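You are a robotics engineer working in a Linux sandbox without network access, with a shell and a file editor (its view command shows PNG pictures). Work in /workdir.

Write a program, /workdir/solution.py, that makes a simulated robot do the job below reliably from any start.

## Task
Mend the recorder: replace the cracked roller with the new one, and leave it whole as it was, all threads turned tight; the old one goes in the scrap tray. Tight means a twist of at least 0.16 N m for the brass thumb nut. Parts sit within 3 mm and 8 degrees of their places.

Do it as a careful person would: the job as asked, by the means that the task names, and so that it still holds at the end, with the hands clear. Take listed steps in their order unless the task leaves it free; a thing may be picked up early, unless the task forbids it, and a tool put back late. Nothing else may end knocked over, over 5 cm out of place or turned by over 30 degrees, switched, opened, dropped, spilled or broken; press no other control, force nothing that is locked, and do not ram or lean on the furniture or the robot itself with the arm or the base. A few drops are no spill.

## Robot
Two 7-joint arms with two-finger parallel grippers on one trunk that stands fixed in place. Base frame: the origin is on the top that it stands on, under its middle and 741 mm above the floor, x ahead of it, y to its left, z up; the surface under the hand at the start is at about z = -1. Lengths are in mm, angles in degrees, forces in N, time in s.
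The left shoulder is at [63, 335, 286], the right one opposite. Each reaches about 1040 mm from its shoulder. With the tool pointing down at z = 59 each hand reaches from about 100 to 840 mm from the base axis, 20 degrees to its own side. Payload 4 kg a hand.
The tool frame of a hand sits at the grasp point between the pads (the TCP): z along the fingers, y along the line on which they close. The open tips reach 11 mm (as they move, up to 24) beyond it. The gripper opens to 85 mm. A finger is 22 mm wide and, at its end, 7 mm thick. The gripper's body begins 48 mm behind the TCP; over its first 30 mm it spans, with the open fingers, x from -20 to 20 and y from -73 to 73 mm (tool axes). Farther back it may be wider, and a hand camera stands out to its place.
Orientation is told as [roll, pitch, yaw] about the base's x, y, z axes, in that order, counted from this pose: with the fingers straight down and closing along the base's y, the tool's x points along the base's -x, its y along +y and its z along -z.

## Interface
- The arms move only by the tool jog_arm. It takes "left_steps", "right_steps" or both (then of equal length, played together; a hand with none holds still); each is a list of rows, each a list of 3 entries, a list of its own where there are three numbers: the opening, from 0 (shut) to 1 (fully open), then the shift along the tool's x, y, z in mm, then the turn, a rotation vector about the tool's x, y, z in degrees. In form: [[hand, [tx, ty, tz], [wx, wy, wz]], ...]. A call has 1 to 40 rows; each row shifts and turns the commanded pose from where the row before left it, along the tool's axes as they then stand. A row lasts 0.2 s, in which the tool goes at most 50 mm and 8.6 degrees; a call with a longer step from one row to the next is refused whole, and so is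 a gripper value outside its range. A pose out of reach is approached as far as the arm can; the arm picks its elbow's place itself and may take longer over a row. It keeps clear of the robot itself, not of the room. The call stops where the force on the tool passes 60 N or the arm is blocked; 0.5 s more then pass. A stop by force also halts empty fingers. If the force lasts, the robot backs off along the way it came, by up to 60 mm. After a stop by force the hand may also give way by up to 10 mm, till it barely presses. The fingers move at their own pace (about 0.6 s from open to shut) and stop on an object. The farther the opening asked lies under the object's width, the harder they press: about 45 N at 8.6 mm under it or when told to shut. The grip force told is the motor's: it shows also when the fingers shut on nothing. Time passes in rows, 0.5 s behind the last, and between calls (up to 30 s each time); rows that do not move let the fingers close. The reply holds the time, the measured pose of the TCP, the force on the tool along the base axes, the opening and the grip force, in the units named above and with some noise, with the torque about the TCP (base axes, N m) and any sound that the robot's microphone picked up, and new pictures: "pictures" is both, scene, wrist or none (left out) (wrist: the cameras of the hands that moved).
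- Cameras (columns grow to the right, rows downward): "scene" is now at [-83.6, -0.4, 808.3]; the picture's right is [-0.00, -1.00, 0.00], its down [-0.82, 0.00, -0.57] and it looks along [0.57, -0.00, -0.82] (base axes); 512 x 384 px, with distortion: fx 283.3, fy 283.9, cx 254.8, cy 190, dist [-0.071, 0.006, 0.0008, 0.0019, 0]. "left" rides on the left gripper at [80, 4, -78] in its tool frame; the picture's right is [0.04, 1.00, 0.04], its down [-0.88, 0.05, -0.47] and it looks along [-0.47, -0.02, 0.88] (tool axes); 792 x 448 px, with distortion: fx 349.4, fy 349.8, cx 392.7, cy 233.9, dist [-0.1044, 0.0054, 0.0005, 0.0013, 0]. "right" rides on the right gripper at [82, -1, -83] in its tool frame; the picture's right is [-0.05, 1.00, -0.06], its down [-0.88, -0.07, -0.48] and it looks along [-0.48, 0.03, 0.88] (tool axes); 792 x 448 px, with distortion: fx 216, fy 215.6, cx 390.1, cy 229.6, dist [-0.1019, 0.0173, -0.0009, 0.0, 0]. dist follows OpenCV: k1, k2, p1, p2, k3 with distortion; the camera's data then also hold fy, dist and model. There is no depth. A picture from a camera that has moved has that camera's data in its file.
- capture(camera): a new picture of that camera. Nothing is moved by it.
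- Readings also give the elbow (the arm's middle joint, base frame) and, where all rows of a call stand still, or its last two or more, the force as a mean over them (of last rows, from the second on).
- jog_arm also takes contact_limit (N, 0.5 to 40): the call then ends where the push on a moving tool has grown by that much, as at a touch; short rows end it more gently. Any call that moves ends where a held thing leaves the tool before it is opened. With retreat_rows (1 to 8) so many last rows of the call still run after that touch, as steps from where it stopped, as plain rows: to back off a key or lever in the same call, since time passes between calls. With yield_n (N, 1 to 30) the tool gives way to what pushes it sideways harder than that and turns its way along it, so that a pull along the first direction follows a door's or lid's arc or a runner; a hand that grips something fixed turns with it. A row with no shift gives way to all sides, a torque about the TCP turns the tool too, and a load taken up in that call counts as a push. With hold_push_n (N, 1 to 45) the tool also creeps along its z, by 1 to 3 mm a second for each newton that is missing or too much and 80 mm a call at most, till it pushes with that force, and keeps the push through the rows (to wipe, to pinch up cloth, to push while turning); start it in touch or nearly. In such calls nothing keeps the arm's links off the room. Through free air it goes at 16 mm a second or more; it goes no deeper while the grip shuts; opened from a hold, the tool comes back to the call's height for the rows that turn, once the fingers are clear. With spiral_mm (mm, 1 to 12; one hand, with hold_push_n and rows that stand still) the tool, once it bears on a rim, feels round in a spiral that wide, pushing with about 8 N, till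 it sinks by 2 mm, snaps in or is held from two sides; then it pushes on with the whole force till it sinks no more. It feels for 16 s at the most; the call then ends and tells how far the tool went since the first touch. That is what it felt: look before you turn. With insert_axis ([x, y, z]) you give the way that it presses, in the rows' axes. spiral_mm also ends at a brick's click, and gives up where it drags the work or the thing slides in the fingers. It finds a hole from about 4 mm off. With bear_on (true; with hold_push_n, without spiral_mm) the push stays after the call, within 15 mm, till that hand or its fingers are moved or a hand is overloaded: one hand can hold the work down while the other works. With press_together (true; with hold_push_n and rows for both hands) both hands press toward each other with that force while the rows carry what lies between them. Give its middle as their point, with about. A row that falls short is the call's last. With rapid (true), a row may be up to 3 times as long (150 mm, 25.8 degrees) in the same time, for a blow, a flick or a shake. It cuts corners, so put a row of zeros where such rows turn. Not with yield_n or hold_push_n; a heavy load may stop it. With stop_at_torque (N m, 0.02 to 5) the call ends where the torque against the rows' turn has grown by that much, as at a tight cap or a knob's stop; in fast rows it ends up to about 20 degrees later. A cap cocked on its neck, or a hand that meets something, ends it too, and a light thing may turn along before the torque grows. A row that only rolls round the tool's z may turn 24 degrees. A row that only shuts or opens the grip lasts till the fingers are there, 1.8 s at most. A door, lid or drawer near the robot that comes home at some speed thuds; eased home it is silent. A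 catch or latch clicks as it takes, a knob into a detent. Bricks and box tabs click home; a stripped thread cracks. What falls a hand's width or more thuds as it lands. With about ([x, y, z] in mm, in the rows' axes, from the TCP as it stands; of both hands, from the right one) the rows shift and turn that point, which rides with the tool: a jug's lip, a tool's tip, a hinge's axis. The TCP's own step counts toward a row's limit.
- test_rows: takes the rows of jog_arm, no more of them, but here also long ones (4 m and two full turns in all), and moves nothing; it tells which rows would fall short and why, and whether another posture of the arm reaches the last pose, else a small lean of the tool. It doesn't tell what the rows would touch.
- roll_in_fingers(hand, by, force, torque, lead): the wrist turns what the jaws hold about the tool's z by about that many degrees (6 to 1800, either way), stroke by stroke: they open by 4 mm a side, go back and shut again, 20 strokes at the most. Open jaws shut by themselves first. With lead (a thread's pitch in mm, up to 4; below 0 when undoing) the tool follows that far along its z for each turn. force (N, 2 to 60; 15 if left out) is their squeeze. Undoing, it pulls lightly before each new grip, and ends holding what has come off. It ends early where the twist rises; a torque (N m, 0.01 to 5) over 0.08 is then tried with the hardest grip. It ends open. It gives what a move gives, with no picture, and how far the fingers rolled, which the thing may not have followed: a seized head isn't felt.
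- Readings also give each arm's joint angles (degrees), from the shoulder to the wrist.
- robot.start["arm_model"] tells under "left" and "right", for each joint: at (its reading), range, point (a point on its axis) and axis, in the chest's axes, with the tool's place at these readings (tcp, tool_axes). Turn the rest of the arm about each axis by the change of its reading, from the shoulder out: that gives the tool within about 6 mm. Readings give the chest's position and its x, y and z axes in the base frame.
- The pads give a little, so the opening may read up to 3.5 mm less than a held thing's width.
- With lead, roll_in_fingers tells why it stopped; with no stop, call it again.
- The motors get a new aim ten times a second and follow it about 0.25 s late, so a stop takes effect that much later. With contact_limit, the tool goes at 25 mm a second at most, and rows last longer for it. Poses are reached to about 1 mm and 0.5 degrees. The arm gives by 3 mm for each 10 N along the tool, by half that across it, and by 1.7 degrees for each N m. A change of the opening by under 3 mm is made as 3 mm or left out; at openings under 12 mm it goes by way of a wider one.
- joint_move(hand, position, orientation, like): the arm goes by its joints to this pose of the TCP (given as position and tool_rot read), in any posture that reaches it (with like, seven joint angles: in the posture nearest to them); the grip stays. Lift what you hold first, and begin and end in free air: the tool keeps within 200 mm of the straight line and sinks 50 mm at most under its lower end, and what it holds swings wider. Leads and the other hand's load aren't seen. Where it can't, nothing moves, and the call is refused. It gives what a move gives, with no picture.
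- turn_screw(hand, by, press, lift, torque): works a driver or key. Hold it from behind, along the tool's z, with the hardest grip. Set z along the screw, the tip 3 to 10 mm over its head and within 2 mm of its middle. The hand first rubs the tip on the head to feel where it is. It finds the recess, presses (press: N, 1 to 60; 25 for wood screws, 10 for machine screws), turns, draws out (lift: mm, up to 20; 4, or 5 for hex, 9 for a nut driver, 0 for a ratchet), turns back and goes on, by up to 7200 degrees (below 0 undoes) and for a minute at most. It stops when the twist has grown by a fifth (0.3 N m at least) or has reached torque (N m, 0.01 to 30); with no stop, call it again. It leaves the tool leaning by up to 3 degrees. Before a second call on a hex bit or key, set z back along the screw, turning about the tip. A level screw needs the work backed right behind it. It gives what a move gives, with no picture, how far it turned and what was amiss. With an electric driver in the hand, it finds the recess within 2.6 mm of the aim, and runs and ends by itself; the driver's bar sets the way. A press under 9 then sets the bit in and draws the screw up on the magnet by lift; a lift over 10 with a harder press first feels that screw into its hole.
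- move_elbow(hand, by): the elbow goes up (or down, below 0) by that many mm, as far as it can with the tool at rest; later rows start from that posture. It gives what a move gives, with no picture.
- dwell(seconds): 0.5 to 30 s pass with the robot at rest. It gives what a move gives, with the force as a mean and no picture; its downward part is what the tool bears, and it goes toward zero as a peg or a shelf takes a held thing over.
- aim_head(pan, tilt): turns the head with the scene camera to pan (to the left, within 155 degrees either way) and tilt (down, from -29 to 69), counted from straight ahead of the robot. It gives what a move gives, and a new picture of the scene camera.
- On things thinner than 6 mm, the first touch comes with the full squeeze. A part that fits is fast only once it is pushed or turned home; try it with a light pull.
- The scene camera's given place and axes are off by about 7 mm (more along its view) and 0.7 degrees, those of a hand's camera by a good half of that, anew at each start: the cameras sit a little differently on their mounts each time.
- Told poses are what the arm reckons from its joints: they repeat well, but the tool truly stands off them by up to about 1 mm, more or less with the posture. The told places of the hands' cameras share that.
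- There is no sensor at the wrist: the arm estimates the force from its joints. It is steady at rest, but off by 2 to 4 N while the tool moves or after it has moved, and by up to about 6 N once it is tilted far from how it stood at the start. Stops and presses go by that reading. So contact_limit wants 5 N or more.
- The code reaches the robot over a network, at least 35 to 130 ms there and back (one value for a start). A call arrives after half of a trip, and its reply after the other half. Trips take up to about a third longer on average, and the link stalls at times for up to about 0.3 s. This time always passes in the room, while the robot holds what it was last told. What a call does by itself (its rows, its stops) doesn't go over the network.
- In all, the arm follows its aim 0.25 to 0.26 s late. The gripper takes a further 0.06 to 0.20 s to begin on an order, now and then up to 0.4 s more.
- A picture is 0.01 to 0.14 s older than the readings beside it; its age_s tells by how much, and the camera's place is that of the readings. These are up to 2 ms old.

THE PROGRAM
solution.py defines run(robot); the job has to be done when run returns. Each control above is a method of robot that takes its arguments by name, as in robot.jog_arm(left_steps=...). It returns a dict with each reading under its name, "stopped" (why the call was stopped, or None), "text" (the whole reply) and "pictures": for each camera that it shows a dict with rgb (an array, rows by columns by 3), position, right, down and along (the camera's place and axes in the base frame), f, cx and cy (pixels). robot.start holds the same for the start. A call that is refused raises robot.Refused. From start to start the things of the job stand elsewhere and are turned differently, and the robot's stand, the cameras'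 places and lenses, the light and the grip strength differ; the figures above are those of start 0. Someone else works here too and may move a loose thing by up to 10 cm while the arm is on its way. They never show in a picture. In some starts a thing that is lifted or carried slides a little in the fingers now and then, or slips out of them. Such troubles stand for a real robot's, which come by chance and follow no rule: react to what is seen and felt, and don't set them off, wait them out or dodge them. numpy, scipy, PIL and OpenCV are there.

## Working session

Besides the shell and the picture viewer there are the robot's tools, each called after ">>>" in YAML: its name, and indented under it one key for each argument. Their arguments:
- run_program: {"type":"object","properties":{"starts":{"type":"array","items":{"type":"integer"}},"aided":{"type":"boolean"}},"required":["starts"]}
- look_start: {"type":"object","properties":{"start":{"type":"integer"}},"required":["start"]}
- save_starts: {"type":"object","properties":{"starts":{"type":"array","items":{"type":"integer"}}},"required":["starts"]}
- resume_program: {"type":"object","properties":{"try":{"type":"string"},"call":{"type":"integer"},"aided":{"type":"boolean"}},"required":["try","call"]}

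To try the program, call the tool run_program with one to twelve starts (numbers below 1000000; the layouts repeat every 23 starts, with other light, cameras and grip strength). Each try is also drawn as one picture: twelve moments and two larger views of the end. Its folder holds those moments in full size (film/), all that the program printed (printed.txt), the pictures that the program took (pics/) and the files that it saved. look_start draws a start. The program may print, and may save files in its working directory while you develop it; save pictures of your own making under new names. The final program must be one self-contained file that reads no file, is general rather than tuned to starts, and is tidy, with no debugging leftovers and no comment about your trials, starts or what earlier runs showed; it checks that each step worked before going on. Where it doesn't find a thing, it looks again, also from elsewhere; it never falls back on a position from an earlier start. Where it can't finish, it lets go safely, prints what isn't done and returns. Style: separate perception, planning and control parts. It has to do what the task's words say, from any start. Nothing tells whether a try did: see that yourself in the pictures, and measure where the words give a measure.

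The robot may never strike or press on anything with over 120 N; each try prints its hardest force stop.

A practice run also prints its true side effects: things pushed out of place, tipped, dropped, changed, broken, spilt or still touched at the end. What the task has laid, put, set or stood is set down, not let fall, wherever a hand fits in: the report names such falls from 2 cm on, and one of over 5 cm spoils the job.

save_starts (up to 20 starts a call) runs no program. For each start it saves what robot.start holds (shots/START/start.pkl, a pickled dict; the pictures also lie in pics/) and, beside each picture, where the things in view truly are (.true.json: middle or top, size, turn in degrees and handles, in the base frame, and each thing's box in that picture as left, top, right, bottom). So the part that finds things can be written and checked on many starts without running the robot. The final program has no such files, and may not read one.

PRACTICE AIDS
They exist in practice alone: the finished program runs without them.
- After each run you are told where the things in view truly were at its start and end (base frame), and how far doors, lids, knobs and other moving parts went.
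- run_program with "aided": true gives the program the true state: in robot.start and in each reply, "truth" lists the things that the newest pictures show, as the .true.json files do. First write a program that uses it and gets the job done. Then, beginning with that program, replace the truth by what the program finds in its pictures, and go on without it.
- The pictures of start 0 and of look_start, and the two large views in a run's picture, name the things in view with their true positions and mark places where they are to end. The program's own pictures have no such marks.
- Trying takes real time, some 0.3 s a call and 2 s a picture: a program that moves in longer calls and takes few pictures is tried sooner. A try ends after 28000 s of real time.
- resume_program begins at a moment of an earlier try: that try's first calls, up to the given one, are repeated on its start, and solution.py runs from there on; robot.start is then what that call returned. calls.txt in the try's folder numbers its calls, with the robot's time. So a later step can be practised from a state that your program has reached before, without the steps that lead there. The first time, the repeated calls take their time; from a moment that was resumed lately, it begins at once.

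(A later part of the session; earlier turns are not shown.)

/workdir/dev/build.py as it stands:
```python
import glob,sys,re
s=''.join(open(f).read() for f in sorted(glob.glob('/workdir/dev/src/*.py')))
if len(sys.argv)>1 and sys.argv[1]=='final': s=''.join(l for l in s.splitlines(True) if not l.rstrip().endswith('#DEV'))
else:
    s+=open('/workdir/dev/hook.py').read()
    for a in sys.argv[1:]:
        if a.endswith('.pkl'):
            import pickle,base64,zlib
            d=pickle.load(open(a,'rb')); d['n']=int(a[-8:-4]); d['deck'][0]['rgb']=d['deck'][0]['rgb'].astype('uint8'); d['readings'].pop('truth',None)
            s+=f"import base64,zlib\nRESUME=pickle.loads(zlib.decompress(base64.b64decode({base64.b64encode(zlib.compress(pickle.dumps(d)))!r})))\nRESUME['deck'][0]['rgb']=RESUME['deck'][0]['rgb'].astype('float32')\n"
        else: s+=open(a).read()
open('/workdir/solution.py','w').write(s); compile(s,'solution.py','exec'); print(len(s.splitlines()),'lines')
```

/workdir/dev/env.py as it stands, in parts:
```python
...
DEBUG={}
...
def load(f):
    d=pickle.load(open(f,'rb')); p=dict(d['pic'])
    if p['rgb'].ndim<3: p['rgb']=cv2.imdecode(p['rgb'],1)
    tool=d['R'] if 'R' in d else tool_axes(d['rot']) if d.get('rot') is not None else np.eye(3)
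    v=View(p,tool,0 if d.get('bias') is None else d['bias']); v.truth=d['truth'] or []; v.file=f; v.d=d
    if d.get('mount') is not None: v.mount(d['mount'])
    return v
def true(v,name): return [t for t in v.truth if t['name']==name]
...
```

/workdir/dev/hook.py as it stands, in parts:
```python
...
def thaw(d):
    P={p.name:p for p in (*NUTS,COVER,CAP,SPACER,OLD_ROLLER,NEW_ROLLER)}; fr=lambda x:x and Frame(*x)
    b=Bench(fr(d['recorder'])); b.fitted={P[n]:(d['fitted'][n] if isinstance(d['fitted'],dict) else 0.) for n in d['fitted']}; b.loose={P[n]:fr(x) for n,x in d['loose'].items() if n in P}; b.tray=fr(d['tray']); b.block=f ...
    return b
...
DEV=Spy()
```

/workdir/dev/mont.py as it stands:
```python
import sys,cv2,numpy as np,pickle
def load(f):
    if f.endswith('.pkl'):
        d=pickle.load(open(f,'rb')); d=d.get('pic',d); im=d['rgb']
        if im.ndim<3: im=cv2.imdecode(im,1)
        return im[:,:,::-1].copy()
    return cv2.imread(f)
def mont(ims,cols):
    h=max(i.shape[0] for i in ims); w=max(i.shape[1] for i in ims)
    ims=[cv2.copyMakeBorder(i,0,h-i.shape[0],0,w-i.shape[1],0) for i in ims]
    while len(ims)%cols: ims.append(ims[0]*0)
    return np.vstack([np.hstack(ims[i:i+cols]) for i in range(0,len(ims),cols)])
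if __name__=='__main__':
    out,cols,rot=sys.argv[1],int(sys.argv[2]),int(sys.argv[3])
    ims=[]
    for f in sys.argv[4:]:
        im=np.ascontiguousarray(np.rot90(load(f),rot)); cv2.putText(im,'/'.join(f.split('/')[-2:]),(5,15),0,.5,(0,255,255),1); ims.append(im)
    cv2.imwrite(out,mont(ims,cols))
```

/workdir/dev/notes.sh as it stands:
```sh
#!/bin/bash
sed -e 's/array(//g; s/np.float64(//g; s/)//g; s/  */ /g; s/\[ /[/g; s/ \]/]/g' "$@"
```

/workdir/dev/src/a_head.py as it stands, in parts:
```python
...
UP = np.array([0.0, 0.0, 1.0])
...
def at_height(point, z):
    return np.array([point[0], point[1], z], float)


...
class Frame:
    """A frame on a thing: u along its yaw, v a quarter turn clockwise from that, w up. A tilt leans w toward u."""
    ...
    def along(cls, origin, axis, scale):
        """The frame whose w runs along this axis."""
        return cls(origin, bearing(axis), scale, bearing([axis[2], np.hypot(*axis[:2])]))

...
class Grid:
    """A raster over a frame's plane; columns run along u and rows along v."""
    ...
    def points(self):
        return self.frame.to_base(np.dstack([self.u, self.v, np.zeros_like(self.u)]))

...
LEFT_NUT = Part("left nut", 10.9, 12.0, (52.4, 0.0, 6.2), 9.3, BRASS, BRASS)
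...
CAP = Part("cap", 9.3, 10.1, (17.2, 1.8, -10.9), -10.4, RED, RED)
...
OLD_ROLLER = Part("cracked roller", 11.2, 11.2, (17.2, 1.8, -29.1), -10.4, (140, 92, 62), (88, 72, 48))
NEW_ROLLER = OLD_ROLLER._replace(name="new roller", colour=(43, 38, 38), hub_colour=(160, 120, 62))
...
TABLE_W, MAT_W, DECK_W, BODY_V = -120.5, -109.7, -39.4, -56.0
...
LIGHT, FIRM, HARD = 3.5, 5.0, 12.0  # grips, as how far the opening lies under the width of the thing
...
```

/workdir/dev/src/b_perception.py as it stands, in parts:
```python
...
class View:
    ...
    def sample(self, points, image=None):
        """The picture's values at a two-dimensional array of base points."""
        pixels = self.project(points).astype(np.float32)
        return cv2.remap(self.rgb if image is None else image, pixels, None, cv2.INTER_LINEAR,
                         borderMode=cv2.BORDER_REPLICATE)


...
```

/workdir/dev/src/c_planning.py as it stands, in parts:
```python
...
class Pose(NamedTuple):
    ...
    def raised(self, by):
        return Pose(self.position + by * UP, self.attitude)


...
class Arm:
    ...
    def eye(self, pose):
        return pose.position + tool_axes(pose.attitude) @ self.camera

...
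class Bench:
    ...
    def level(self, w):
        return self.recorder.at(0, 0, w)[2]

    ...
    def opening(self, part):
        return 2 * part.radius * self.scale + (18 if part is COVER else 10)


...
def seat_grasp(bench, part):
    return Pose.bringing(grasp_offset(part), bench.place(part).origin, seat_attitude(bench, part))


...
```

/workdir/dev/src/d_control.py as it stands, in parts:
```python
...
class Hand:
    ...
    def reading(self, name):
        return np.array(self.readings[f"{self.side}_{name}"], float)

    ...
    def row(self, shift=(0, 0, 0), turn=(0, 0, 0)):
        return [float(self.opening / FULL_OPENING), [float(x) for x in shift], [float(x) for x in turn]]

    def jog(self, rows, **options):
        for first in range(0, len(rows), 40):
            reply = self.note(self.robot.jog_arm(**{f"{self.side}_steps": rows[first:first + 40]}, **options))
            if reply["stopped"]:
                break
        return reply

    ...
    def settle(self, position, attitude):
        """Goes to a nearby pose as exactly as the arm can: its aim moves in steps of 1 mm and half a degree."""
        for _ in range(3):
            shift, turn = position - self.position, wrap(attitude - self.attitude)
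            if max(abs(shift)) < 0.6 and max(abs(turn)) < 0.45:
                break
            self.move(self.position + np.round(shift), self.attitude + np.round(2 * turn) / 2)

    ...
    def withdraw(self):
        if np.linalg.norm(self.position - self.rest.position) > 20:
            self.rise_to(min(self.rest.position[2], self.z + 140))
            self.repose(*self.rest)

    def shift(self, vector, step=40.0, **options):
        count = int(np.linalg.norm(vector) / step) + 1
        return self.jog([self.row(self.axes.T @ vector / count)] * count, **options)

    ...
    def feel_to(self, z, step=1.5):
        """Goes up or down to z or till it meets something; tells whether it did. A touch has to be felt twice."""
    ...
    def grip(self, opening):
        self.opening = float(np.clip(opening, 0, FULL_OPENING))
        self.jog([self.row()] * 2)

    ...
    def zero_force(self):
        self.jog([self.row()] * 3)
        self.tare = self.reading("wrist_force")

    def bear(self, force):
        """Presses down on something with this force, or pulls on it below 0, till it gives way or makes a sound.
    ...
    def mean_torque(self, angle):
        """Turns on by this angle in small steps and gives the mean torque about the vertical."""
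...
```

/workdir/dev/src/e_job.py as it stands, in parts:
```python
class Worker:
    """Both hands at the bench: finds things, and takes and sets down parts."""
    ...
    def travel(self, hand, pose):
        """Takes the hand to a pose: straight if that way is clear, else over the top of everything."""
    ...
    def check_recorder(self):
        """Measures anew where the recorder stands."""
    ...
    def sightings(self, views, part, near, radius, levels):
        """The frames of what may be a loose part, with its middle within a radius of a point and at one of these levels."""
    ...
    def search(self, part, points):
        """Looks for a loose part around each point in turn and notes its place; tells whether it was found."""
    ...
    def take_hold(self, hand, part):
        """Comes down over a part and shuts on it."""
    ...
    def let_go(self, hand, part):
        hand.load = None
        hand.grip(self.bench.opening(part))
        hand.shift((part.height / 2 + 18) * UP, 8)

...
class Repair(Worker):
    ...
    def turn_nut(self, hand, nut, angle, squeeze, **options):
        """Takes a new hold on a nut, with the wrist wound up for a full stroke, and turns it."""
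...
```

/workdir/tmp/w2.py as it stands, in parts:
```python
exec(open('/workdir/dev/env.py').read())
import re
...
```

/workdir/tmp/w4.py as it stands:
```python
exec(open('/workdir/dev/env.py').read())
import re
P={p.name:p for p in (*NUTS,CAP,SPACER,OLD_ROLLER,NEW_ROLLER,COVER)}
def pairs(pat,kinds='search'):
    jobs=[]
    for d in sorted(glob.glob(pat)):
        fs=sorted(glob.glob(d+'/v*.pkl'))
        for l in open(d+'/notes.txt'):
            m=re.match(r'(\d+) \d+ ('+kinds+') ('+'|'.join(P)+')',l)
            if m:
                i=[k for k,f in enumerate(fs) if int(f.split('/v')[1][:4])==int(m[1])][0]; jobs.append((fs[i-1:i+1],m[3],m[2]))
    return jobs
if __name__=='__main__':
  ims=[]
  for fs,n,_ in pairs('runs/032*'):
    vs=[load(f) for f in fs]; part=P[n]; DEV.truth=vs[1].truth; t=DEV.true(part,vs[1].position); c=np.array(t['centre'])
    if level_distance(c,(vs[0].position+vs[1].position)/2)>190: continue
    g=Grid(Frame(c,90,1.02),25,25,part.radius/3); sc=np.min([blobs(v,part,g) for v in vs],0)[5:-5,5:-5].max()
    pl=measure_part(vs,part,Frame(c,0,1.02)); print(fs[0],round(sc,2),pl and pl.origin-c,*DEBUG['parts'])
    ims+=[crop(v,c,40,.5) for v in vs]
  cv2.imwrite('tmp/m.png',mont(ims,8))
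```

```bash
cd /workdir && sed -n 560,577p runs/035_start14/trace.txt | sed 's/ q .*ez [0-9]*//; s/.stops so far: 1, the hardest at 139 N., //' | cut -c1-190; grep "pull" runs/035_start14/notes.txt; grep "pull_off>bear" runs/035_start14/trace.txt | sed 's/ q .*ez [0-9]*//' | tail -4;  grep "put on cap" runs/035_start14/notes.txt
```

```text
560 931.5 press_on>put_on>feel_to l [540.2, 93.4, 135.8] [-0.2, -0.2, -130.8] F [-0.1, 0.9, 3.5] T -0.07 w 18.9 28.2 ['stopped in row 7 (left hand): TOUCH']
561 933.0 press_on>put_on>feel_to l [540.1, 93.5, 132.3] [-0.2, -0.2, -130.8] F [-1.2, -0.4, 2.7] T -0.01 w 18.9 28.2 ['stopped in row 5 (left hand): TOUCH']
562 934.5 press_on>put_on>feel_to l [540.1, 93.5, 132.3] [-0.2, -0.2, -130.8] F [-1.2, -0.2, 3.5] T -0.04 w 18.9 27.9 ['stopped in row 4 (left hand): TOUCH']
563 935.4 press_on>grip l [540.1, 93.6, 132.4] [-0.1, -0.3, -130.8] F [-1.0, -1.9, 2.8] T -0.02 w 18.9 48.6
564 936.6 press_on>zero_force l [540.1, 93.6, 132.4] [-0.1, -0.3, -130.8] F [-0.9, -2.0, 2.7] T -0.04 w 18.9 49.1
565 937.5 press_on>bear l [540.0, 93.7, 132.3] [0.1, -0.3, -130.8] F [-0.8, -1.9, 6.7] T -0.02 w 18.9 48.5
566 938.5 press_on>bear l [540.0, 93.7, 132.3] [0.1, -0.3, -130.8] F [-1.9, -1.4, 10.4] T -0.02 w 18.9 48.6
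567 939.5 press_on>bear l [540.0, 93.7, 132.3] [0.3, -0.2, -130.8] F [-1.4, -1.5, 13.2] T -0.01 w 18.9 49.0
568 940.4 press_on>bear l [539.9, 93.7, 132.2] [0.4, -0.1, -130.8] F [-1.6, -1.0, 17.7] T -0.05 w 18.9 48.5
569 941.4 press_on>bear l [539.9, 93.7, 132.2] [0.7, 0.0, -130.9] F [-1.5, -2.1, 19.6] T -0.09 w 18.9 48.9
570 942.4 press_on>bear l [539.8, 93.8, 132.2] [0.8, 0.1, -130.9] F [-2.2, -2.0, 23.0] T -0.09 w 18.9 48.9
571 943.4 press_on>bear l [539.7, 93.8, 132.1] [1.0, 0.1, -130.9] F [-2.0, -1.9, 27.5] T -0.07 w 18.9 48.5
572 944.4 press_on>bear l [539.7, 93.9, 131.9] [1.2, 0.2, -130.9] F [-1.5, -1.8, 30.2] T -0.08 w 18.9 48.8
573 945.3 press_on>bear l [539.5, 93.8, 130.5] [1.3, 0.3, -130.9] F [-0.5, -1.5, 31.3] T -0.03 w 18.5 48.4
574 946.3 press_on>bear l [539.7, 94.1, 127.8] [1.3, 0.3, -130.9] F [0.0, -1.0, 30.2] T -0.05 w 18.5 48.5
575 947.3 press_on>bear l [539.6, 94.0, 126.0] [1.5, 0.3, -130.9] F [1.6, -3.1, 32.1] T -0.07 w 18.5 49.0
576 948.8 press_on l [541.1, 93.9, 132.6] [-0.2, 0.0, -130.8] F [-0.1, 0.2, -0.5] T -0.12 w 18.5 48.8
577 950.9 press_on>lift>feel_to l [540.8, 94.1, 143.5] [-0.1, 0.0, -130.9] F [0.6, 0.8, 0.0] T 0.03 w 18.5 49.5
273 494 == 5 pull_off cap
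309 547   ! pull_off>bear heard: pop
309 547 pull left [ -0.66   1.02 -12.5 ] 10.554617066690184
315 555 pulled cap l w 18.9 [-5.07  0.   20.14] -42 (array([0.52, 0.64, 0.4 ]), 0)
317 562   ! pull_off>set_elbow left hand out of reach, approached as far as the arm can: row 1
306 543.4 pull_off>bear l [537.0, 102.8, 127.9] [-0.3, 41.8, 108.9] F [-4.3, 0.6, -11.1] T 0.11 w 18.9 49.1 
307 544.4 pull_off>bear l [536.9, 102.8, 128.2] [-0.1, 41.5, 109.2] F [-3.7, 2.1, -18.4] T 0.12 w 18.9 49.1 
308 545.4 pull_off>bear l [536.9, 102.8, 128.3] [0.0, 41.4, 109.1] F [-4.2, -0.3, -23.8] T 0.07 w 18.9 48.5 
309 547.1 pull_off>bear l [536.1, 103.0, 137.5] [-0.4, 42.2, 108.9] F [-1.8, -0.4, 2.5] T 0.11 w 18.9 48.9 ['heard: pop']
562 934 put on cap True [ 0.45 -0.14  0.66]
622 1014 put on cap True [ 0.42 -0.36  0.66]
707 1136 put on cap True [0.91 0.01 0.76]
767 1219 put on cap True [ 0.09 -0.28  0.66]
827 1301 put on cap True [ 0.37 -0.11  0.75]
885 1381 put on cap True [ 0.37 -0.55  0.65]
946 1463 put on cap True [ 0.24 -0.5   0.66]
```

```bash
cd /workdir && for d in runs/035_start*; do echo $d $(grep -c "press_on>bear" $d/trace.txt) $(grep "press_on>bear" $d/trace.txt | head -12 | sed 's/.* F \[[^,]*,[^,]*,//; s/\].*//' | tr -d '\n') '|' $(grep "pull_off>bear" $d/trace.txt | sed 's/.* F \[[^,]*,[^,]*,//; s/\].*//' | tr -d '\n'); done
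```

```text
runs/035_start0 11 5.4 7.9 10.4 13.5 16.5 19.2 22.6 24.8 27.4 31.3 32.4 | -4.2 -9.1 -18.5 -22.1 -26.7 1.2
runs/035_start1 11 3.3 8.5 11.5 16.1 18.9 22.5 27.0 30.0 32.8 37.5 40.7 | -4.2 -11.6 -20.6 -23.3 -28.4 -33.8 -38.2 2.7
runs/035_start14 75 6.7 10.4 13.2 17.7 19.6 23.0 27.5 30.2 31.3 30.2 32.1 7.2 | -4.3 -11.1 -18.4 -23.8 2.5
runs/035_start16 0 | -5.1 -10.8 0.3
runs/035_start19 4 7.4 10.7 13.6 15.5 | -4.1 4.2
runs/035_start2 2 0.4 5.0 | 0.2
runs/035_start3 3 3.1 7.7 9.1 | -1.0
runs/035_start4 5 2.2 7.0 9.7 12.9 15.2 | -7.1 2.7
runs/035_start5 12 6.1 8.5 10.9 15.3 18.0 20.6 24.4 27.3 31.2 34.3 36.7 37.9 | -5.2 -12.7 -0.3
runs/035_start6 6 2.3 6.3 9.3 13.2 16.0 17.0 | -7.6 -13.2 -4.1
runs/035_start7 0 | -4.6 -12.0 0.2
runs/035_start8 4 4.7 7.7 10.4 13.7 | -3.9 1.0
```

```bash
cd /workdir && ls runs | sed 's/_start/ /' | awk '{a[$1]=a[$1]" "$2} END{for(k in a) print k a[k]}' | sort | tr '\n' ';'; echo; for f in $(grep -l "heard: pop" runs/0[12]*/trace.txt runs/03[0-4]*/trace.txt); do echo -n "${f:5:12} "; grep -B1 "heard: pop" $f | head -1 | sed 's/.* F \[[^,]*,[^,]*,//; s/\].* w / w /; s/ q .*//' | tr -d '\n'; echo -n " | "; grep "heard: snap" $f | head -1 | sed 's/.* F \[[^,]*,[^,]*,//; s/\].* w / w /; s/ q .*//'| tr -d '\n'; echo; done | paste - - 
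```

```text
002 1;004 0;005 0;006 0;008 0;009 0;010 0;011 0;012 0;013 0;014 0;015 0;016 0;017 0;018 0;019 0;020 0;021 0;022 0;023 0;024 0;025 0;026 0;027 1 12 14 16 18 2 22 3 4 5 8 9;028 0 1 16;029 0;030 0 1 10 11 13 15 16 19 21 3 6 7;031 25 27 28 31 32 35 37 40 41 43 45 46;032 13 15;033 13 16 19 3 4 7;034 13;035 0 1 14 16 19 2 3 4 5 6 7 8;
028_start0/t  -24.8 w 18.5 45.0 |  31.2 w 18.5 44.5	028_start1/t  -37.1 w 18.5 94.1 |  42.0 w 18.7 94.5
028_start16/  -11.2 w 19.6 52.2 |  20.7 w 19.6 52.8	030_start0/t  -25.4 w 18.5 44.4 |  33.1 w 18.5 44.7
030_start1/t  -36.9 w 18.7 94.1 |  39.0 w 18.7 94.6	030_start10/  -12.0 w 18.9 49.7 |  21.6 w 18.9 49.9
030_start11/  -1.9 w 19.2 92.4 |  13.3 w 19.2 92.4	030_start13/  -4.0 w 18.3 62.5 | 
030_start16/  -13.2 w 19.6 51.5 | 	030_start19/  -4.1 w 18.8 69.1 | 
030_start21/  -5.1 w 19.6 57.1 |  18.0 w 19.2 56.5	030_start6/t  -12.7 w 18.7 56.4 |  16.3 w 18.7 58.9
030_start7/t  -12.5 w 19.2 57.7 | 	031_start27/  -14.5 w 19.2 60.7 | 
031_start28/  -40.2 w 18.5 94.0 | 	031_start32/  -9.2 w 18.4 60.5 | 
031_start35/  -4.3 w 19.5 52.1 | 	031_start37/  -11.9 w 18.9 56.5 | 
031_start40/  -4.9 w 18.9 87.8 | 	031_start41/  -10.3 w 19.2 41.4 | 
031_start43/  -10.0 w 19.4 49.8 | 	031_start46/  -11.2 w 18.5 78.6 | 
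032_start13/  -4.6 w 18.3 62.9 | 	032_start15/  -5.0 w 19.2 84.6 |  14.1 w 19.2 85.0
034_start13/  -5.2 w 18.3 62.8 |  10.5 w 18.3 62.3	
```

```bash
cd /workdir && python - <<'E'
import glob,re
for d in sorted(glob.glob('runs/03[2-5]_start*')):
    tr={int(l.split()[0]):l for l in open(d+'/trace.txt')}
    o=[]
    for l in open(d+'/notes.txt'):
        if ' twist ' in l:
            w=l.split(); n=int(w[0]); N=float(re.search(r' w [\d.]+ ([\d.]+)',tr[n-16]).group(1)); o.append(f'{w[3]}:{float(w[4]):.1f} N{N} T{w[5]} mu{float(w[5])/0.022/N:.2f}')
    N=[re.search(r' w [\d.]+ ([\d.]+)',l).group(1) for l in tr.values() if 'pull_off>bear' in l]
    if o: print(d[5:],N[:1],' | '.join(o))
E
grep "press_on>bear" runs/035_start14/trace.txt | sed 's/.* F \[[^,]*,[^,]*,//; s/\].*//' | tr -d '\n'
```

```text
032_start15 ['84.6'] 0:3.5 N22.7 T0.211 mu0.42 | 1:7.0 N54.7 T0.432 mu0.36 | 0:3.5 N25.1 T0.26 mu0.47 | 1:7.0 N50.6 T0.269 mu0.24 | 2:12.0 N85.2 T0.601 mu0.32
034_start13 ['62.8'] 0:3.5 N34.3 T0.339 mu0.45 | 0:3.5 N29.0 T0.314 mu0.49 | 0:3.5 N31.2 T0.405 mu0.59
035_start1 ['94.3'] 0:3.5 N27.6 T-0.036 mu-0.06 | 1:3.5 N43.5 T0.384 mu0.40 | 0:3.5 N36.5 T-0.016 mu-0.02 | 1:3.5 N34.7 T0.211 mu0.28 | 2:4.9 N53.7 T0.39 mu0.33
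035_start19 ['65.2'] 0:3.5 N23.7 T0.172 mu0.33 | 1:4.9 N36.6 T0.312 mu0.39 | 0:3.5 N27.4 T0.254 mu0.42
035_start2 ['38.5'] 0:3.5 N19.8 T0.067 mu0.15 | 1:3.5 N19.6 T0.086 mu0.20 | 2:4.9 N24.7 T0.124 mu0.23 | 3:6.9 N38.2 T0.231 mu0.27 | 4:9.6 N34.0 T0.269 mu0.36 | 0:3.5 N17.4 T0.076 mu0.20 | 1:3.5 N18.1 T0.109 mu0.27 | 2:4.9 N23.4 T0.153 mu0.30 | 3:6.9 N38.6 T0.276 mu0.33
035_start3 ['32.0'] 0:3.5 N19.4 T0.204 mu0.48 | 1:4.9 N18.2 T0.086 mu0.21 | 2:6.9 N19.7 T0.16 mu0.37 | 3:9.6 N27.8 T0.261 mu0.43 | 0:3.5 N20.2 T0.219 mu0.49 | 1:4.9 N17.3 T0.175 mu0.46 | 2:6.9 N23.8 T0.249 mu0.48
035_start4 ['54.7'] 0:3.5 N26.9 T0.525 mu0.89 | 0:3.5 N24.8 T0.363 mu0.67
035_start5 ['71.2'] 0:3.5 N22.3 T0.241 mu0.49 | 0:3.5 N28.2 T0.124 mu0.20 | 1:4.9 N33.7 T0.239 mu0.32
035_start6 ['57.3'] 0:3.5 N26.8 T0.106 mu0.18 | 1:4.9 N31.8 T0.24 mu0.34 | 0:3.5 N27.0 T0.093 mu0.16 | 1:4.9 N35.5 T0.226 mu0.29 | 2:6.9 N53.3 T0.269 mu0.23
035_start8 ['89.3'] 0:3.5 N25.3 T0.126 mu0.23 | 1:4.9 N47.7 T0.264 mu0.25 | 0:3.5 N28.9 T0.268 mu0.42
 6.7 10.4 13.2 17.7 19.6 23.0 27.5 30.2 31.3 30.2 32.1 7.2 10.7 13.6 17.8 20.3 23.1 28.2 30.9 32.3 32.2 31.5 5.6 10.8 13.4 17.0 22.0 25.5 28.5 32.2 31.8 31.9 5.3 10.0 12.8 16.6 20.2 22.9 27.8 30.7 31.2 29.2 30.9 5.5 8.9 11.3 16.0 19.4 22.1 26.3 28.8 29.3 29.7 4.9 9.8 12.4 15.7 20.1 22.6 27.8 30.4 32.1 31.8 31.5 5.9 9.2 12.0 17.2 19.9 22.4 26.7 29.5 30.9 31.3 30.4
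```

```bash
cd /workdir && echo S7; dev/notes.sh runs/035_start7/notes.txt | sed -n '/== 7/,$p' | cut -c1-250 | head -12; echo S16; dev/notes.sh runs/035_start16/notes.txt | sed -n '/== 8/,$p' | cut -c1-250 | head -22; echo S0; dev/notes.sh runs/035_start0/notes.txt | sed -n '/== 11/,$p' | cut -c1-250 | head -12; for d in runs/035_start{1,2,3,4,5,6,8,19}; do echo $d; grep "SETBACK\|spiral " $d/notes.txt | cut -c1-150; done
```

```text
S7
340 584 == 7 scrap cracked roller
360 616 picked cracked roller l w 23.0 [-0.51 0. 20.89] 0 ([0.14, -0.27, -0.39], 1
363 620 ! scrap>set_down>travel>move stopped in row 5 (left hand: the held thing left the tool
363 620 SETBACK Slip('it slipped out of the fingers' persist>scrap>set_down>travel>move>jog>note
368 630 follow ([0.46, 0.23, 0.], 0.0
374 636 search cracked roller None ('true', [-38., -31., -34.], 0 1
380 653 felt cracked roller False -9.1 ([-21.6 , -62.87, -4.61], 0
386 658 search cracked roller None ('true', [-38., -31., -34.], 0 8
393 674 search cracked roller None ('true', [-38., -31., -34.], 0 8
398 685 search cracked roller None ('true', [-38., -31., -34.], 0 8
405 701 search cracked roller None ('true', [-38., -31., -34.], 0 8
410 711 search cracked roller None ('true', [-38., -31., -34.], 0 8
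S16
347 656 == 8 fit new roller
360 682 close new roller ([-271., 37., -102.], 0 ('true', [0.24, -2.24, -0.6], 16 1
366 689 picked new roller r w 23.7 [-0.09 0. 20.93] 0 ([-1.73, -0.56, -3.24], 16
372 699 over the post new roller r w 23.7 [-0.09 0. 20.93] 0 ([-1.02, 0.42, -3.63], 16
374 703 put on new roller True [0.65 -0.44 23.91]
375 710 ! fit>put_on the right tool went since the first touch: [1.7, 1.7, -5.3]
375 710 ! fit>put_on stopped in row 5 (right hand: it sank and bears again, or is held from two sides
377 713 spiral new roller True [2.55 1.36 18.41]
377 713 SETBACK Setback('it does not go on' persist>fit>put_on
384 726 set down new roller [-184.73 -124.28] [0. 0. 106.] True [-0.59 0.92 -0.14]
398 753 search new roller None ('true', [-180., -126., -104.], 0 1
398 753 lead new roller ([-181., -126., -105.], 0 ('true', [-0.23, -0.65, -0.94], 0 1
403 762 close new roller ([-181., -126., -105.], 0 ('true', [-0.1 , -0.72, -1.66], 0 1
408 768 close new roller ([-181., -126., -104.], 0 ('true', [0.04, -0.9 , -0.64], 0 1
416 780 picked new roller r w 23.1 [-0.07 -0. 20.63] 0 ([-0.92, -0.24, -0.23], 0
419 787 ! fit>put_on>travel>move stopped in row 13 (right hand: the held thing left the tool
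419 787 SETBACK Slip('it slipped out of the fingers' persist>fit>put_on>travel>move>jog>note
431 809 search new roller None ('true', [-31., -27., -27.], 36 1
431 809 lead new roller ([-32., -27., -30.], 40 ('true', [0.65, -1.01, -2.18], 36 1
436 817 close new roller None ('true', [-31., -27., -27.], 36 8
436 817 1.28 [506.4 -76.15 76.11] 39 [-0.03 0.14 1.37 0.39 0.13 1. -2.29 0.68] [0.65 0.08 0.35 0.91 0.18 0.94 0.16 0.4]
445 844 felt new roller False -9.7 ([-33.75, -49.65, 1.74], 36
S0
588 997 == 11 fit cover
596 1007 close cover None ('true', [221., 17., -90.], 0
596 1007 SETBACK Setback('it is not where it was' persist>fit>put_on>fetch>pick_up
605 1022 search cover None ('true', [221., 17., -90.], 0
605 1022 lead cover ([222., 19., -90.], 0 ('true', [1.1 , 0.83, -0.33], 0
610 1032 close cover None ('true', [221., 17., -90.], 0
610 1032 lead cover ([222., 19., -90.], 0 ('true', [1.1 , 0.82, -0.44], 0
615 1040 close cover None ('true', [221., 17., -90.], 0
615 1040 lead cover ([222., 19., -90.], 0 ('true', [1.1 , 0.82, -0.5], 0
620 1048 close cover None ('true', [221., 17., -90.], 0
627 1076 felt cover True -6.0 ([-10.18, 221.14, -69.74], 0
632 1081 search cover None ('true', [221., 17., -90.], 0
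runs/035_start1
runs/035_start2
402 705 spiral new roller True [-0.32 -0.88  0.06]
445 762 SETBACK Slip('it slipped out of the fingers') persist>fit>put_on>travel>move>jog>note
runs/035_start3
398 732 spiral new roller True [-0.03 -1.1   0.09]
565 1001 spiral left nut True [-0.14 -0.27  0.49]
runs/035_start4
472 856 spiral cap True [-0.71 -1.51  0.25]
runs/035_start5
466 826 spiral new roller True [ 0.12 -0.11 -0.28]
507 885 spiral spacer True [0.17 0.27 0.19]
runs/035_start6
371 695 spiral new roller True [ 0.52 -0.37 -0.31]
runs/035_start8
425 769 spiral new roller True [ 0.22 -0.1  -0.03]
runs/035_start19
418 734 spiral new roller True [-0.77 -0.13 -0.31]
744 1205 SETBACK Setback('it is not where it was') persist>screw_on>start_thread>put_on>fetch>pick_up
```

```bash
cd /workdir && cat > tmp/x1.py <<'E'
exec(open('/workdir/dev/env.py').read())
ims=[]
for d,lo,hi,name in (('035_start7',364,380,'cracked roller'),('035_start16',420,437,'new roller')):
    n=0
    for f in sorted(glob.glob(f'runs/{d}/v*.pkl')):
        k=int(f.split('/v')[1][:4])
        if lo<=k<=hi:
            v=load(f); t=true(v,name)
            if t:
                c=np.array(t[0]['centre'],float); g=Grid(Frame.along(c,v.position-c,1),60,60,0.32)
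                im=np.ascontiguousarray(v.sample(g.points())[:,:,::-1].clip(0,255).astype(np.uint8)); cv2.putText(im,f[9:],(3,14),0,.45,(0,255,255)); ims.append(im); n+=1
cv2.imwrite('tmp/a.png',mont(ims,4))
E
python tmp/x1.py; ls runs/035_start0/v059* runs/035_start0/v060*; python dev/mont.py tmp/b.png 2 0 runs/035_start0/v059[3-6]*
```

```text
runs/035_start0/v0590_left.pkl
runs/035_start0/v0594_left.pkl
runs/035_start0/v0596_left.pkl
runs/035_start0/v0600_left.pkl
runs/035_start0/v0603_left.pkl
runs/035_start0/v0605_left.pkl
runs/035_start0/v0608_left.pkl
```

View /workdir/tmp/a.png

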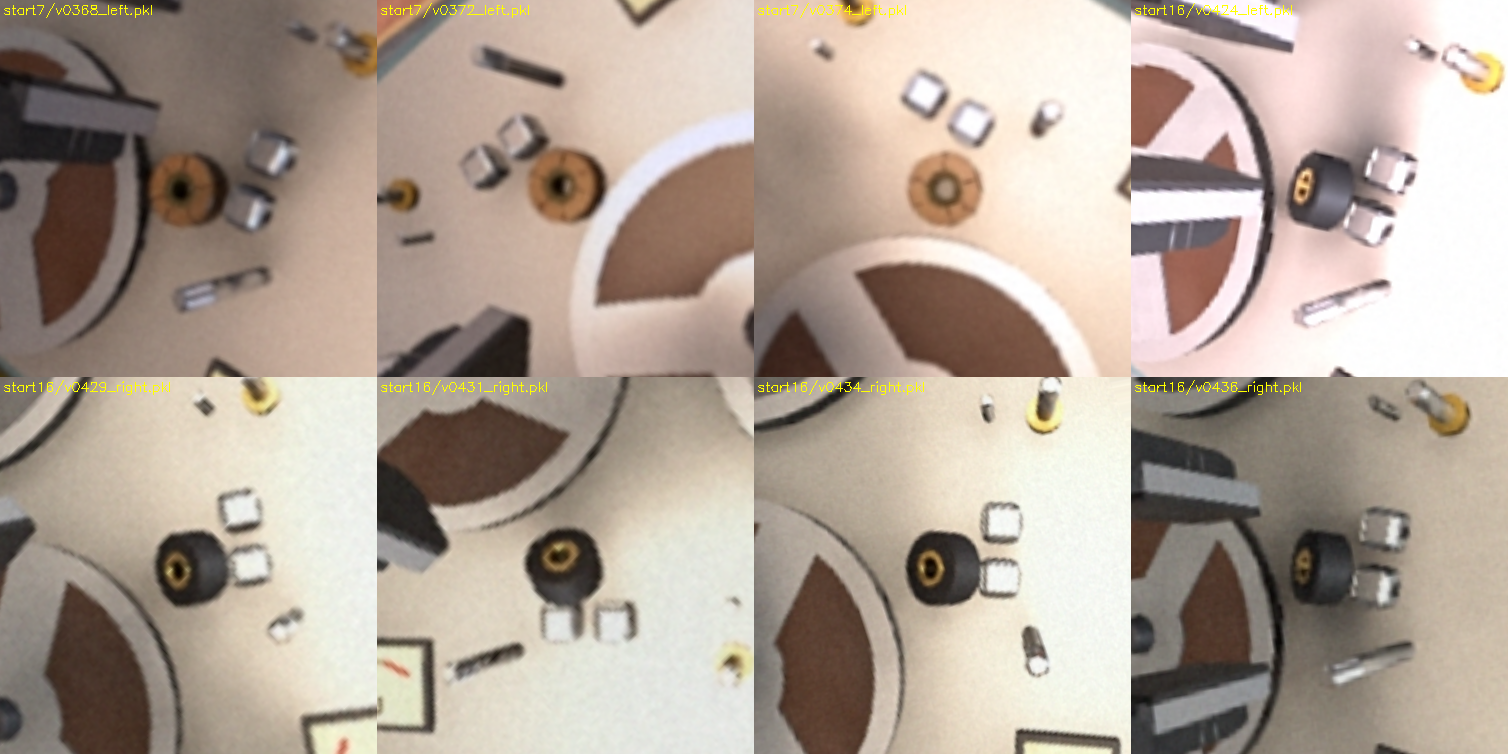

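View /workdir/tmp/b.png

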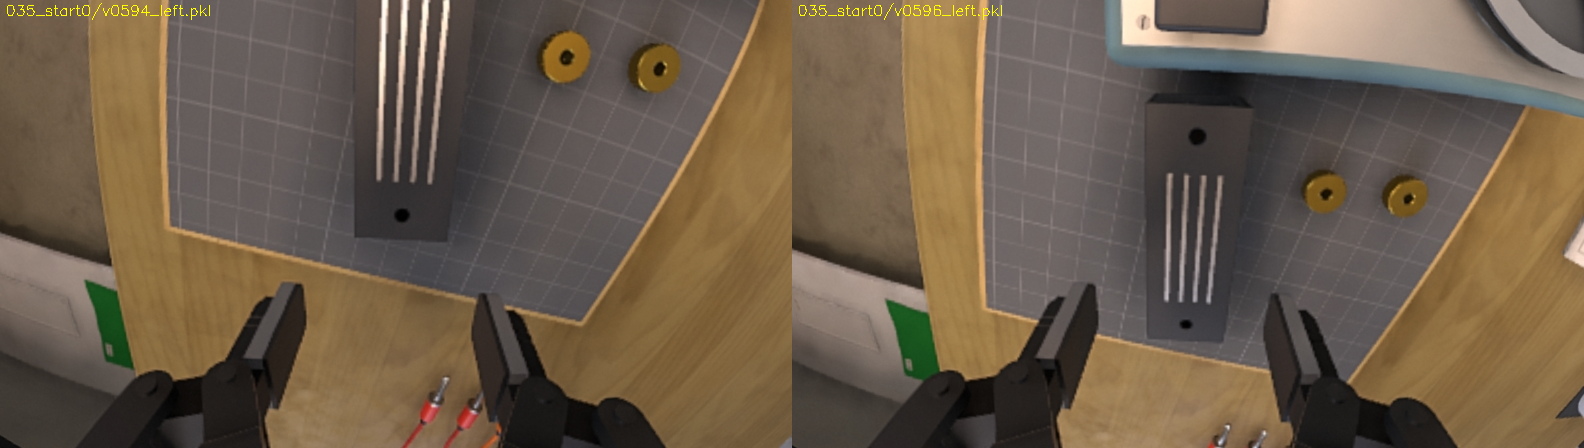

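```bash
cd /workdir && cat tmp/w7.py tmp/w2.py; python - <<'E'
import glob,pickle,numpy as np
r=[]
for d in glob.glob('runs/03[0-5]_start*'):
    for s in('left','right'):
        f=sorted(glob.glob(f'{d}/v*_{s}.pkl'))
        if f:
            p=pickle.load(open(f[0],'rb'))['pic']; r.append((s[0],round(p['f']),round(p['cy'])))
print(sorted(set(r)))
E
```

```text
exec(open('/workdir/tmp/w4.py').read().split("if __name__")[0])
from multiprocessing import Pool
def work(j):
    fs,n,_=j; vs=[load(f) for f in fs]; part=P[n]; w=Worker.__new__(Worker); w.bench=b=thaw(vs[0].d['state'])
    c=np.mean([v.position+v.axes[2]*(b.mat_z-v.position[2])/v.axes[2,2] for v in vs],0); t0=time.time()
    DEV.truth=vs[1].truth; t=DEV.true(part,c); T=np.array(t['centre']) if t else np.zeros(3)
    out=f'{fs[0][9:28]} {n[:5]} d{level_distance(T,c):.0f}'
    for pl in w.sightings(vs,part,c,160,np.arange(b.level(TABLE_W),b.level(15),6)+part.height/2):
        x=DEBUG['tried'][-1]; t=DEV.true(part,pl.origin); ok=t and level_distance(t['centre'],pl.origin)<6
        out+=f" | {'OK' if ok else 'FALSE'} #{len(DEBUG['tried'])} {x[0]:.2f} {b.recorder.to_local(pl.origin).round()} {pl.tilt:.0f}"
        if ok: break
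    out+=f" top {DEBUG['tried'] and DEBUG['tried'][0][0]:.2f} {time.time()-t0:.0f}s"
    tr=find_oblong(vs,Frame(c+TRAY_HEIGHT*UP),170,TRAY_HALF,TRAY_COLOUR); t=true(vs[1],'scrap tray')
    if tr: out+=f" tray {level_distance(tr.origin,t[0]['centre']):.0f} {DEBUG['score']:.2f}"
    tr=find_oblong(vs,b.recorder.moved_to(c+6*UP),130,BLOCK_HALF,WOOD_COLOUR)
    if tr: out+=f" block {b.recorder.to_local(tr.origin)[:2].round()} {DEBUG['score']:.2f}"
    return out
with Pool(2) as p: print('\n'.join(p.map(work,pairs(sys.argv[1]))))
exec(open('/workdir/dev/env.py').read())
import re
from multiprocessing import Pool
P={p.name:p for p in (*NUTS,CAP,SPACER,OLD_ROLLER,NEW_ROLLER,COVER)}
jobs=[]
for d in sorted(glob.glob('runs/030*')+glob.glob('runs/028*')):
    fs=sorted(glob.glob(d+'/v*.pkl'))
    for l in open(d+'/notes.txt'):
        m=re.match(r'(\d+) \d+ found (.*?) one',l)
        if m and m[2] in P:
            i=[k for k,f in enumerate(fs) if int(f.split('/v')[1][:4])==int(m[1])][0]; jobs.append((fs[i-1:i+1],m[2]))
for f in sorted(glob.glob('runs/031*/drop*.pkl')):
    d=pickle.load(open(f,'rb')); fs=[g for g in sorted(glob.glob(os.path.dirname(f)+'/v*.pkl')) if d['n0']<int(g.split('/v')[1][:4])<=d['n1']]
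    if len(fs)>=4: jobs.append((fs[-2:],d['part']))
def work(j):
    vs=[load(f) for f in j[0]]; part=P[j[1]]; w=Worker.__new__(Worker); w.bench=b=thaw(vs[0].d['state'])
    b.loose={p:F.moved_to(F.at(0,0,-p.height/2)) for p,F in b.loose.items()}
    DEV.truth=vs[1].truth; t=DEV.true(part,b.loose[part].origin); c=np.array(t['centre']); t0=time.time()
    g=c+np.random.uniform(-3,3,3)
    pl=next(w.sightings(vs,part,g,30,g[2]+np.array([-6,0,6])),None)
    s=f'{j[0][0][5:28]} {part.name:10s} {pl and pl.origin-c} {pl and round(pl.tilt)}/{t["tilt"]} {time.time()-t0:.1f}s'
    bad=not pl or abs(pl.tilt-t['tilt'])>5 or level_distance(pl.origin,c)>1.3
    if part is COVER: return part.name,bad,s,None,pl and pl.origin-c
    tr=DEBUG['tried']
    if bad or len(tr)>1: s+=''.join(f'\n    {x[0]:.2f} {x[1]-c} {x[2].origin-c} {x[2].tilt:.0f} {x[3][0]} {x[3][1]}' for x in tr[:2]); bad=True
    return part.name,bad,s,np.c_[tr[-1][3],[tr[-1][0]]*2] if pl else None,pl and pl.origin-c
with Pool(2) as p: R=p.map(work,jobs)
print(len(R)); print('\n'.join(r[2] for r in R if r[1]))
for n in P:
    E=np.array([r[4] for r in R if r[0]==n and r[4] is not None]); A=[r[3] for r in R if r[0]==n and r[3] is not None]
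    if len(E): print(n,len(E),E.mean(0),E.std(0))
    if A: print('   ',np.vstack(A).min(0),np.vstack(A).max(0))
[('l', 169, 219), ('l', 174, 211), ('l', 182, 228), ('l', 193, 222), ('l', 199, 216), ('l', 208, 218), ('l', 211, 222), ('l', 212, 225), ('l', 219, 214), ('l', 224, 216), ('l', 226, 230), ('l', 227, 230), ('l', 228, 222), ('l', 231, 232), ('l', 232, 224), ('l', 232, 229), ('l', 235, 225), ('l', 236, 232), ('l', 239, 224), ('l', 244, 221), ('l', 251, 230), ('l', 255, 235), ('l', 259, 216), ('l', 260, 222), ('l', 260, 229), ('l', 264, 229), ('l', 266, 232), ('l', 349, 234), ('l', 409, 228), ('r', 178, 234), ('r', 193, 221), ('r', 194, 223), ('r', 198, 225), ('r', 202, 230), ('r', 214, 223), ('r', 216, 230), ('r', 217, 227), ('r', 220, 218), ('r', 223, 222), ('r', 225, 223), ('r', 231, 224), ('r', 233, 228), ('r', 234, 216), ('r', 237, 220), ('r', 239, 219), ('r', 240, 232), ('r', 242, 220), ('r', 243, 224), ('r', 245, 232), ('r', 245, 233), ('r', 248, 218), ('r', 254, 236), ('r', 257, 226), ('r', 259, 232), ('r', 261, 219), ('r', 265, 221), ('r', 271, 212), ('r', 288, 222)]
```

```bash
cd /workdir && cat > tmp/x2.py <<'E'
exec(open('/workdir/dev/env.py').read())
def go(d,a,b,part,close=False):
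    vs=[load(glob.glob(f'runs/{d}/v{k:04d}_*')[0]) for k in (a,b)]; w=Worker.__new__(Worker); w.bench=B=thaw(vs[0].d['state'])
    DEV.truth=vs[1].truth; t=DEV.true(part,np.zeros(3)); c=np.array(t['centre'],float)
    r=list(w.sightings(vs,part,c,30,c[2]+np.array([-6,0,6])) if close else w.sightings(vs,part,c,160,np.arange(B.level(TABLE_W),B.level(15),6)+part.height/2))
    print(d,a,[(p.origin-c,round(p.tilt)) for p in r])
    for x in DEBUG['tried'][:3]: print('   ',round(x[0],2),x[1]-c,x[2].origin-c,round(x[2].tilt),*x[3])
    return vs
go('035_start7',372,374,OLD_ROLLER)
go('035_start7',384,386,OLD_ROLLER)
go('035_start16',434,436,NEW_ROLLER,True)
E
python tmp/x2.py
```

```text
035_start7 372 []
    1.29 [-1.2  -1.85 -0.6 ] [ 0.65 -1.05  0.99] 0 [ 0.16  0.07 -0.17  0.11  0.1   1.   -1.21  0.91] [ 0.36  0.05 -0.56  0.54  0.05  1.    0.56  1.  ]
    0.92 [ 50.04 -48.21  -0.6 ] [ 53.13 -49.09  -4.52] 0 [ 0.68  0.3  -0.04  0.43  0.38  0.89  0.03  0.91] [ 0.86  0.34 -0.14  0.4   0.37  0.83  0.04  0.97]
    0.8 [ -76.43 -186.5   -72.6 ] [ -69.31 -195.67  -72.51] 0 [-0.18  1.28 -0.22  1.67  0.13  1.    0.14  0.93] [ 0.15  1.31 -0.39  2.41  0.12  1.    0.18  0.81]
035_start7 384 []
    1.49 [ 1.85 -1.2   5.4 ] [-0.01 -1.07 -0.63] 0 [ 0.49  0.03 -0.6   0.62  0.07  1.    0.8   0.99] [ 0.3   0.06 -0.31  0.28  0.14  1.   -0.63  0.94]
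    0.94 [ 50.04 -48.21  -0.6 ] [ 52.62 -49.19  -4.25] 0 [ 0.82  0.3  -0.17  0.43  0.35  0.72  0.1   0.93] [ 0.84  0.36 -0.11  0.42  0.36  0.94  0.06  0.85]
    0.92 [ -67.3  -184.56  -78.6 ] [ -63.77 -190.12  -70.31] 130 [-0.04  1.25  0.02  2.74  0.05  1.   -0.28 -0.15] [0.51 1.27 0.01 2.42 0.04 1.   0.62 0.04]
035_start16 434 []
    1.02 [-3.17  0.17 -6.  ] [ 0.41 -1.   -0.79] 38 [-0.02  0.13  1.18  0.34  0.1   1.   -1.78  0.69] [-0.75  0.08  1.06  0.4   0.21  1.   -0.36  0.38]
    0.8 [ 27.37 -23.77  -6.  ] [ 32.34 -24.75 -18.1 ] 50 [ 1.69  0.15 -0.7   1.33  0.21  0.06 -0.16  0.61] [ 1.38  0.2  -0.41  1.18  0.25  0.17  0.59  0.32]
    0.76 [-32.95 -20.51   6.  ] [-38.75 -22.31   1.23] 0 [0.45 0.51 0.02 0.85 0.2  0.94 0.   0.92] [0.33 0.47 0.02 0.8  0.12 0.67 0.02 0.76]
```

```bash
cd /workdir && grep slabs runs/035_start1[46]/notes.txt | cut -c1-170 | head -6; cat > dev/exp_pull.py <<'E'
def EDIT(rep,steps):
    def strip():
        b=rep.bench; h=rep.left; nut=LEFT_NUT; rep.take_hold(h,nut)
        for k in range(2):
            rep.turn_nut(h,nut,224,HARD); N=h.reading('grasp_force'); t=h.mean_torque(28); h.grip(b.opening(nut)); t-=h.mean_torque(28); DEV.p('X twist',N,round(t,2))
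        rep.let_go(h,nut); h.withdraw()
    def fric():
        b=rep.bench; h=rep.left; rep.check_recorder()
        for part,up in ((OLD_ROLLER,1),(CAP,1)):
            g=seat_grasp(b,part).raised(up); h.grip(b.opening(part)); rep.travel(h,g.raised(45)); h.settle(*g.raised(35)); h.feel_to(g.position[2],3); h.settle(*g)
            h.grip(0); h.zero_force(); z=h.z; o=[]
            for k in range(20):
                h.shift(-2*UP+.25*at_height(h.force,0)); o.append((round(float(h.force[2])),round(float(h.z-z),1)))
                if h.z<z-2.5 or h.force[2]>50: break
            DEV.p('X push',part.name,h.reading('grasp_force'),o[-5:]); h.shift((2*len(o)+h.z-z)*UP,8); h.grip(b.opening(part)); h.shift(45*UP,8)
    def rock():
        b=rep.bench; h=rep.left; rep.take_hold(h,CAP); h.grip(0); h.zero_force(); rel=h.bear(-14); DEV.p('X pulled',h.force,h.sounds)
        for ax in (2,1,0):
            for a in (1,1,1,1,-1,-1,-1,-1,-1,-1,-1,-1,1,1,1,1):
                if 'pop' in h.sounds: break
                h.jog([h.row(turn=np.eye(3)[ax]*a*(5 if ax==2 else 1.5))],about=[0,0,21]); DEV.p('r',ax,a,h.force,h.reading('torque'),h.z)
            DEV.p('X rocked',ax,h.force,h.sounds)
        h.shift(rel,8); rep.let_go(h,CAP)
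    return [steps[0],(strip,),*steps[2:5],(fric,),(rock,),steps[-1]]
E
python dev/build.py dev/exp_pull.py
```

```text
runs/035_start14/notes.txt:60 86 slabs None ([530.0, -237.0, 20.0], -32.0) [-218.51  -68.52]
runs/035_start14/notes.txt:94 132 slabs (array([ 530.24, -237.33]), 148.0) ([530.0, -237.0, 20.0], -32.0) [-218.36  -68.91]
runs/035_start16/notes.txt:64 94 slabs None ([443.0, -301.0, 19.0], 41.0) [-234.99   27.05]
runs/035_start16/notes.txt:69 100 slabs (array([ 442.  , -301.99]), 40.0) ([443.0, -301.0, 19.0], 41.0) [-236.15   26.1 ]
1651 lines
```

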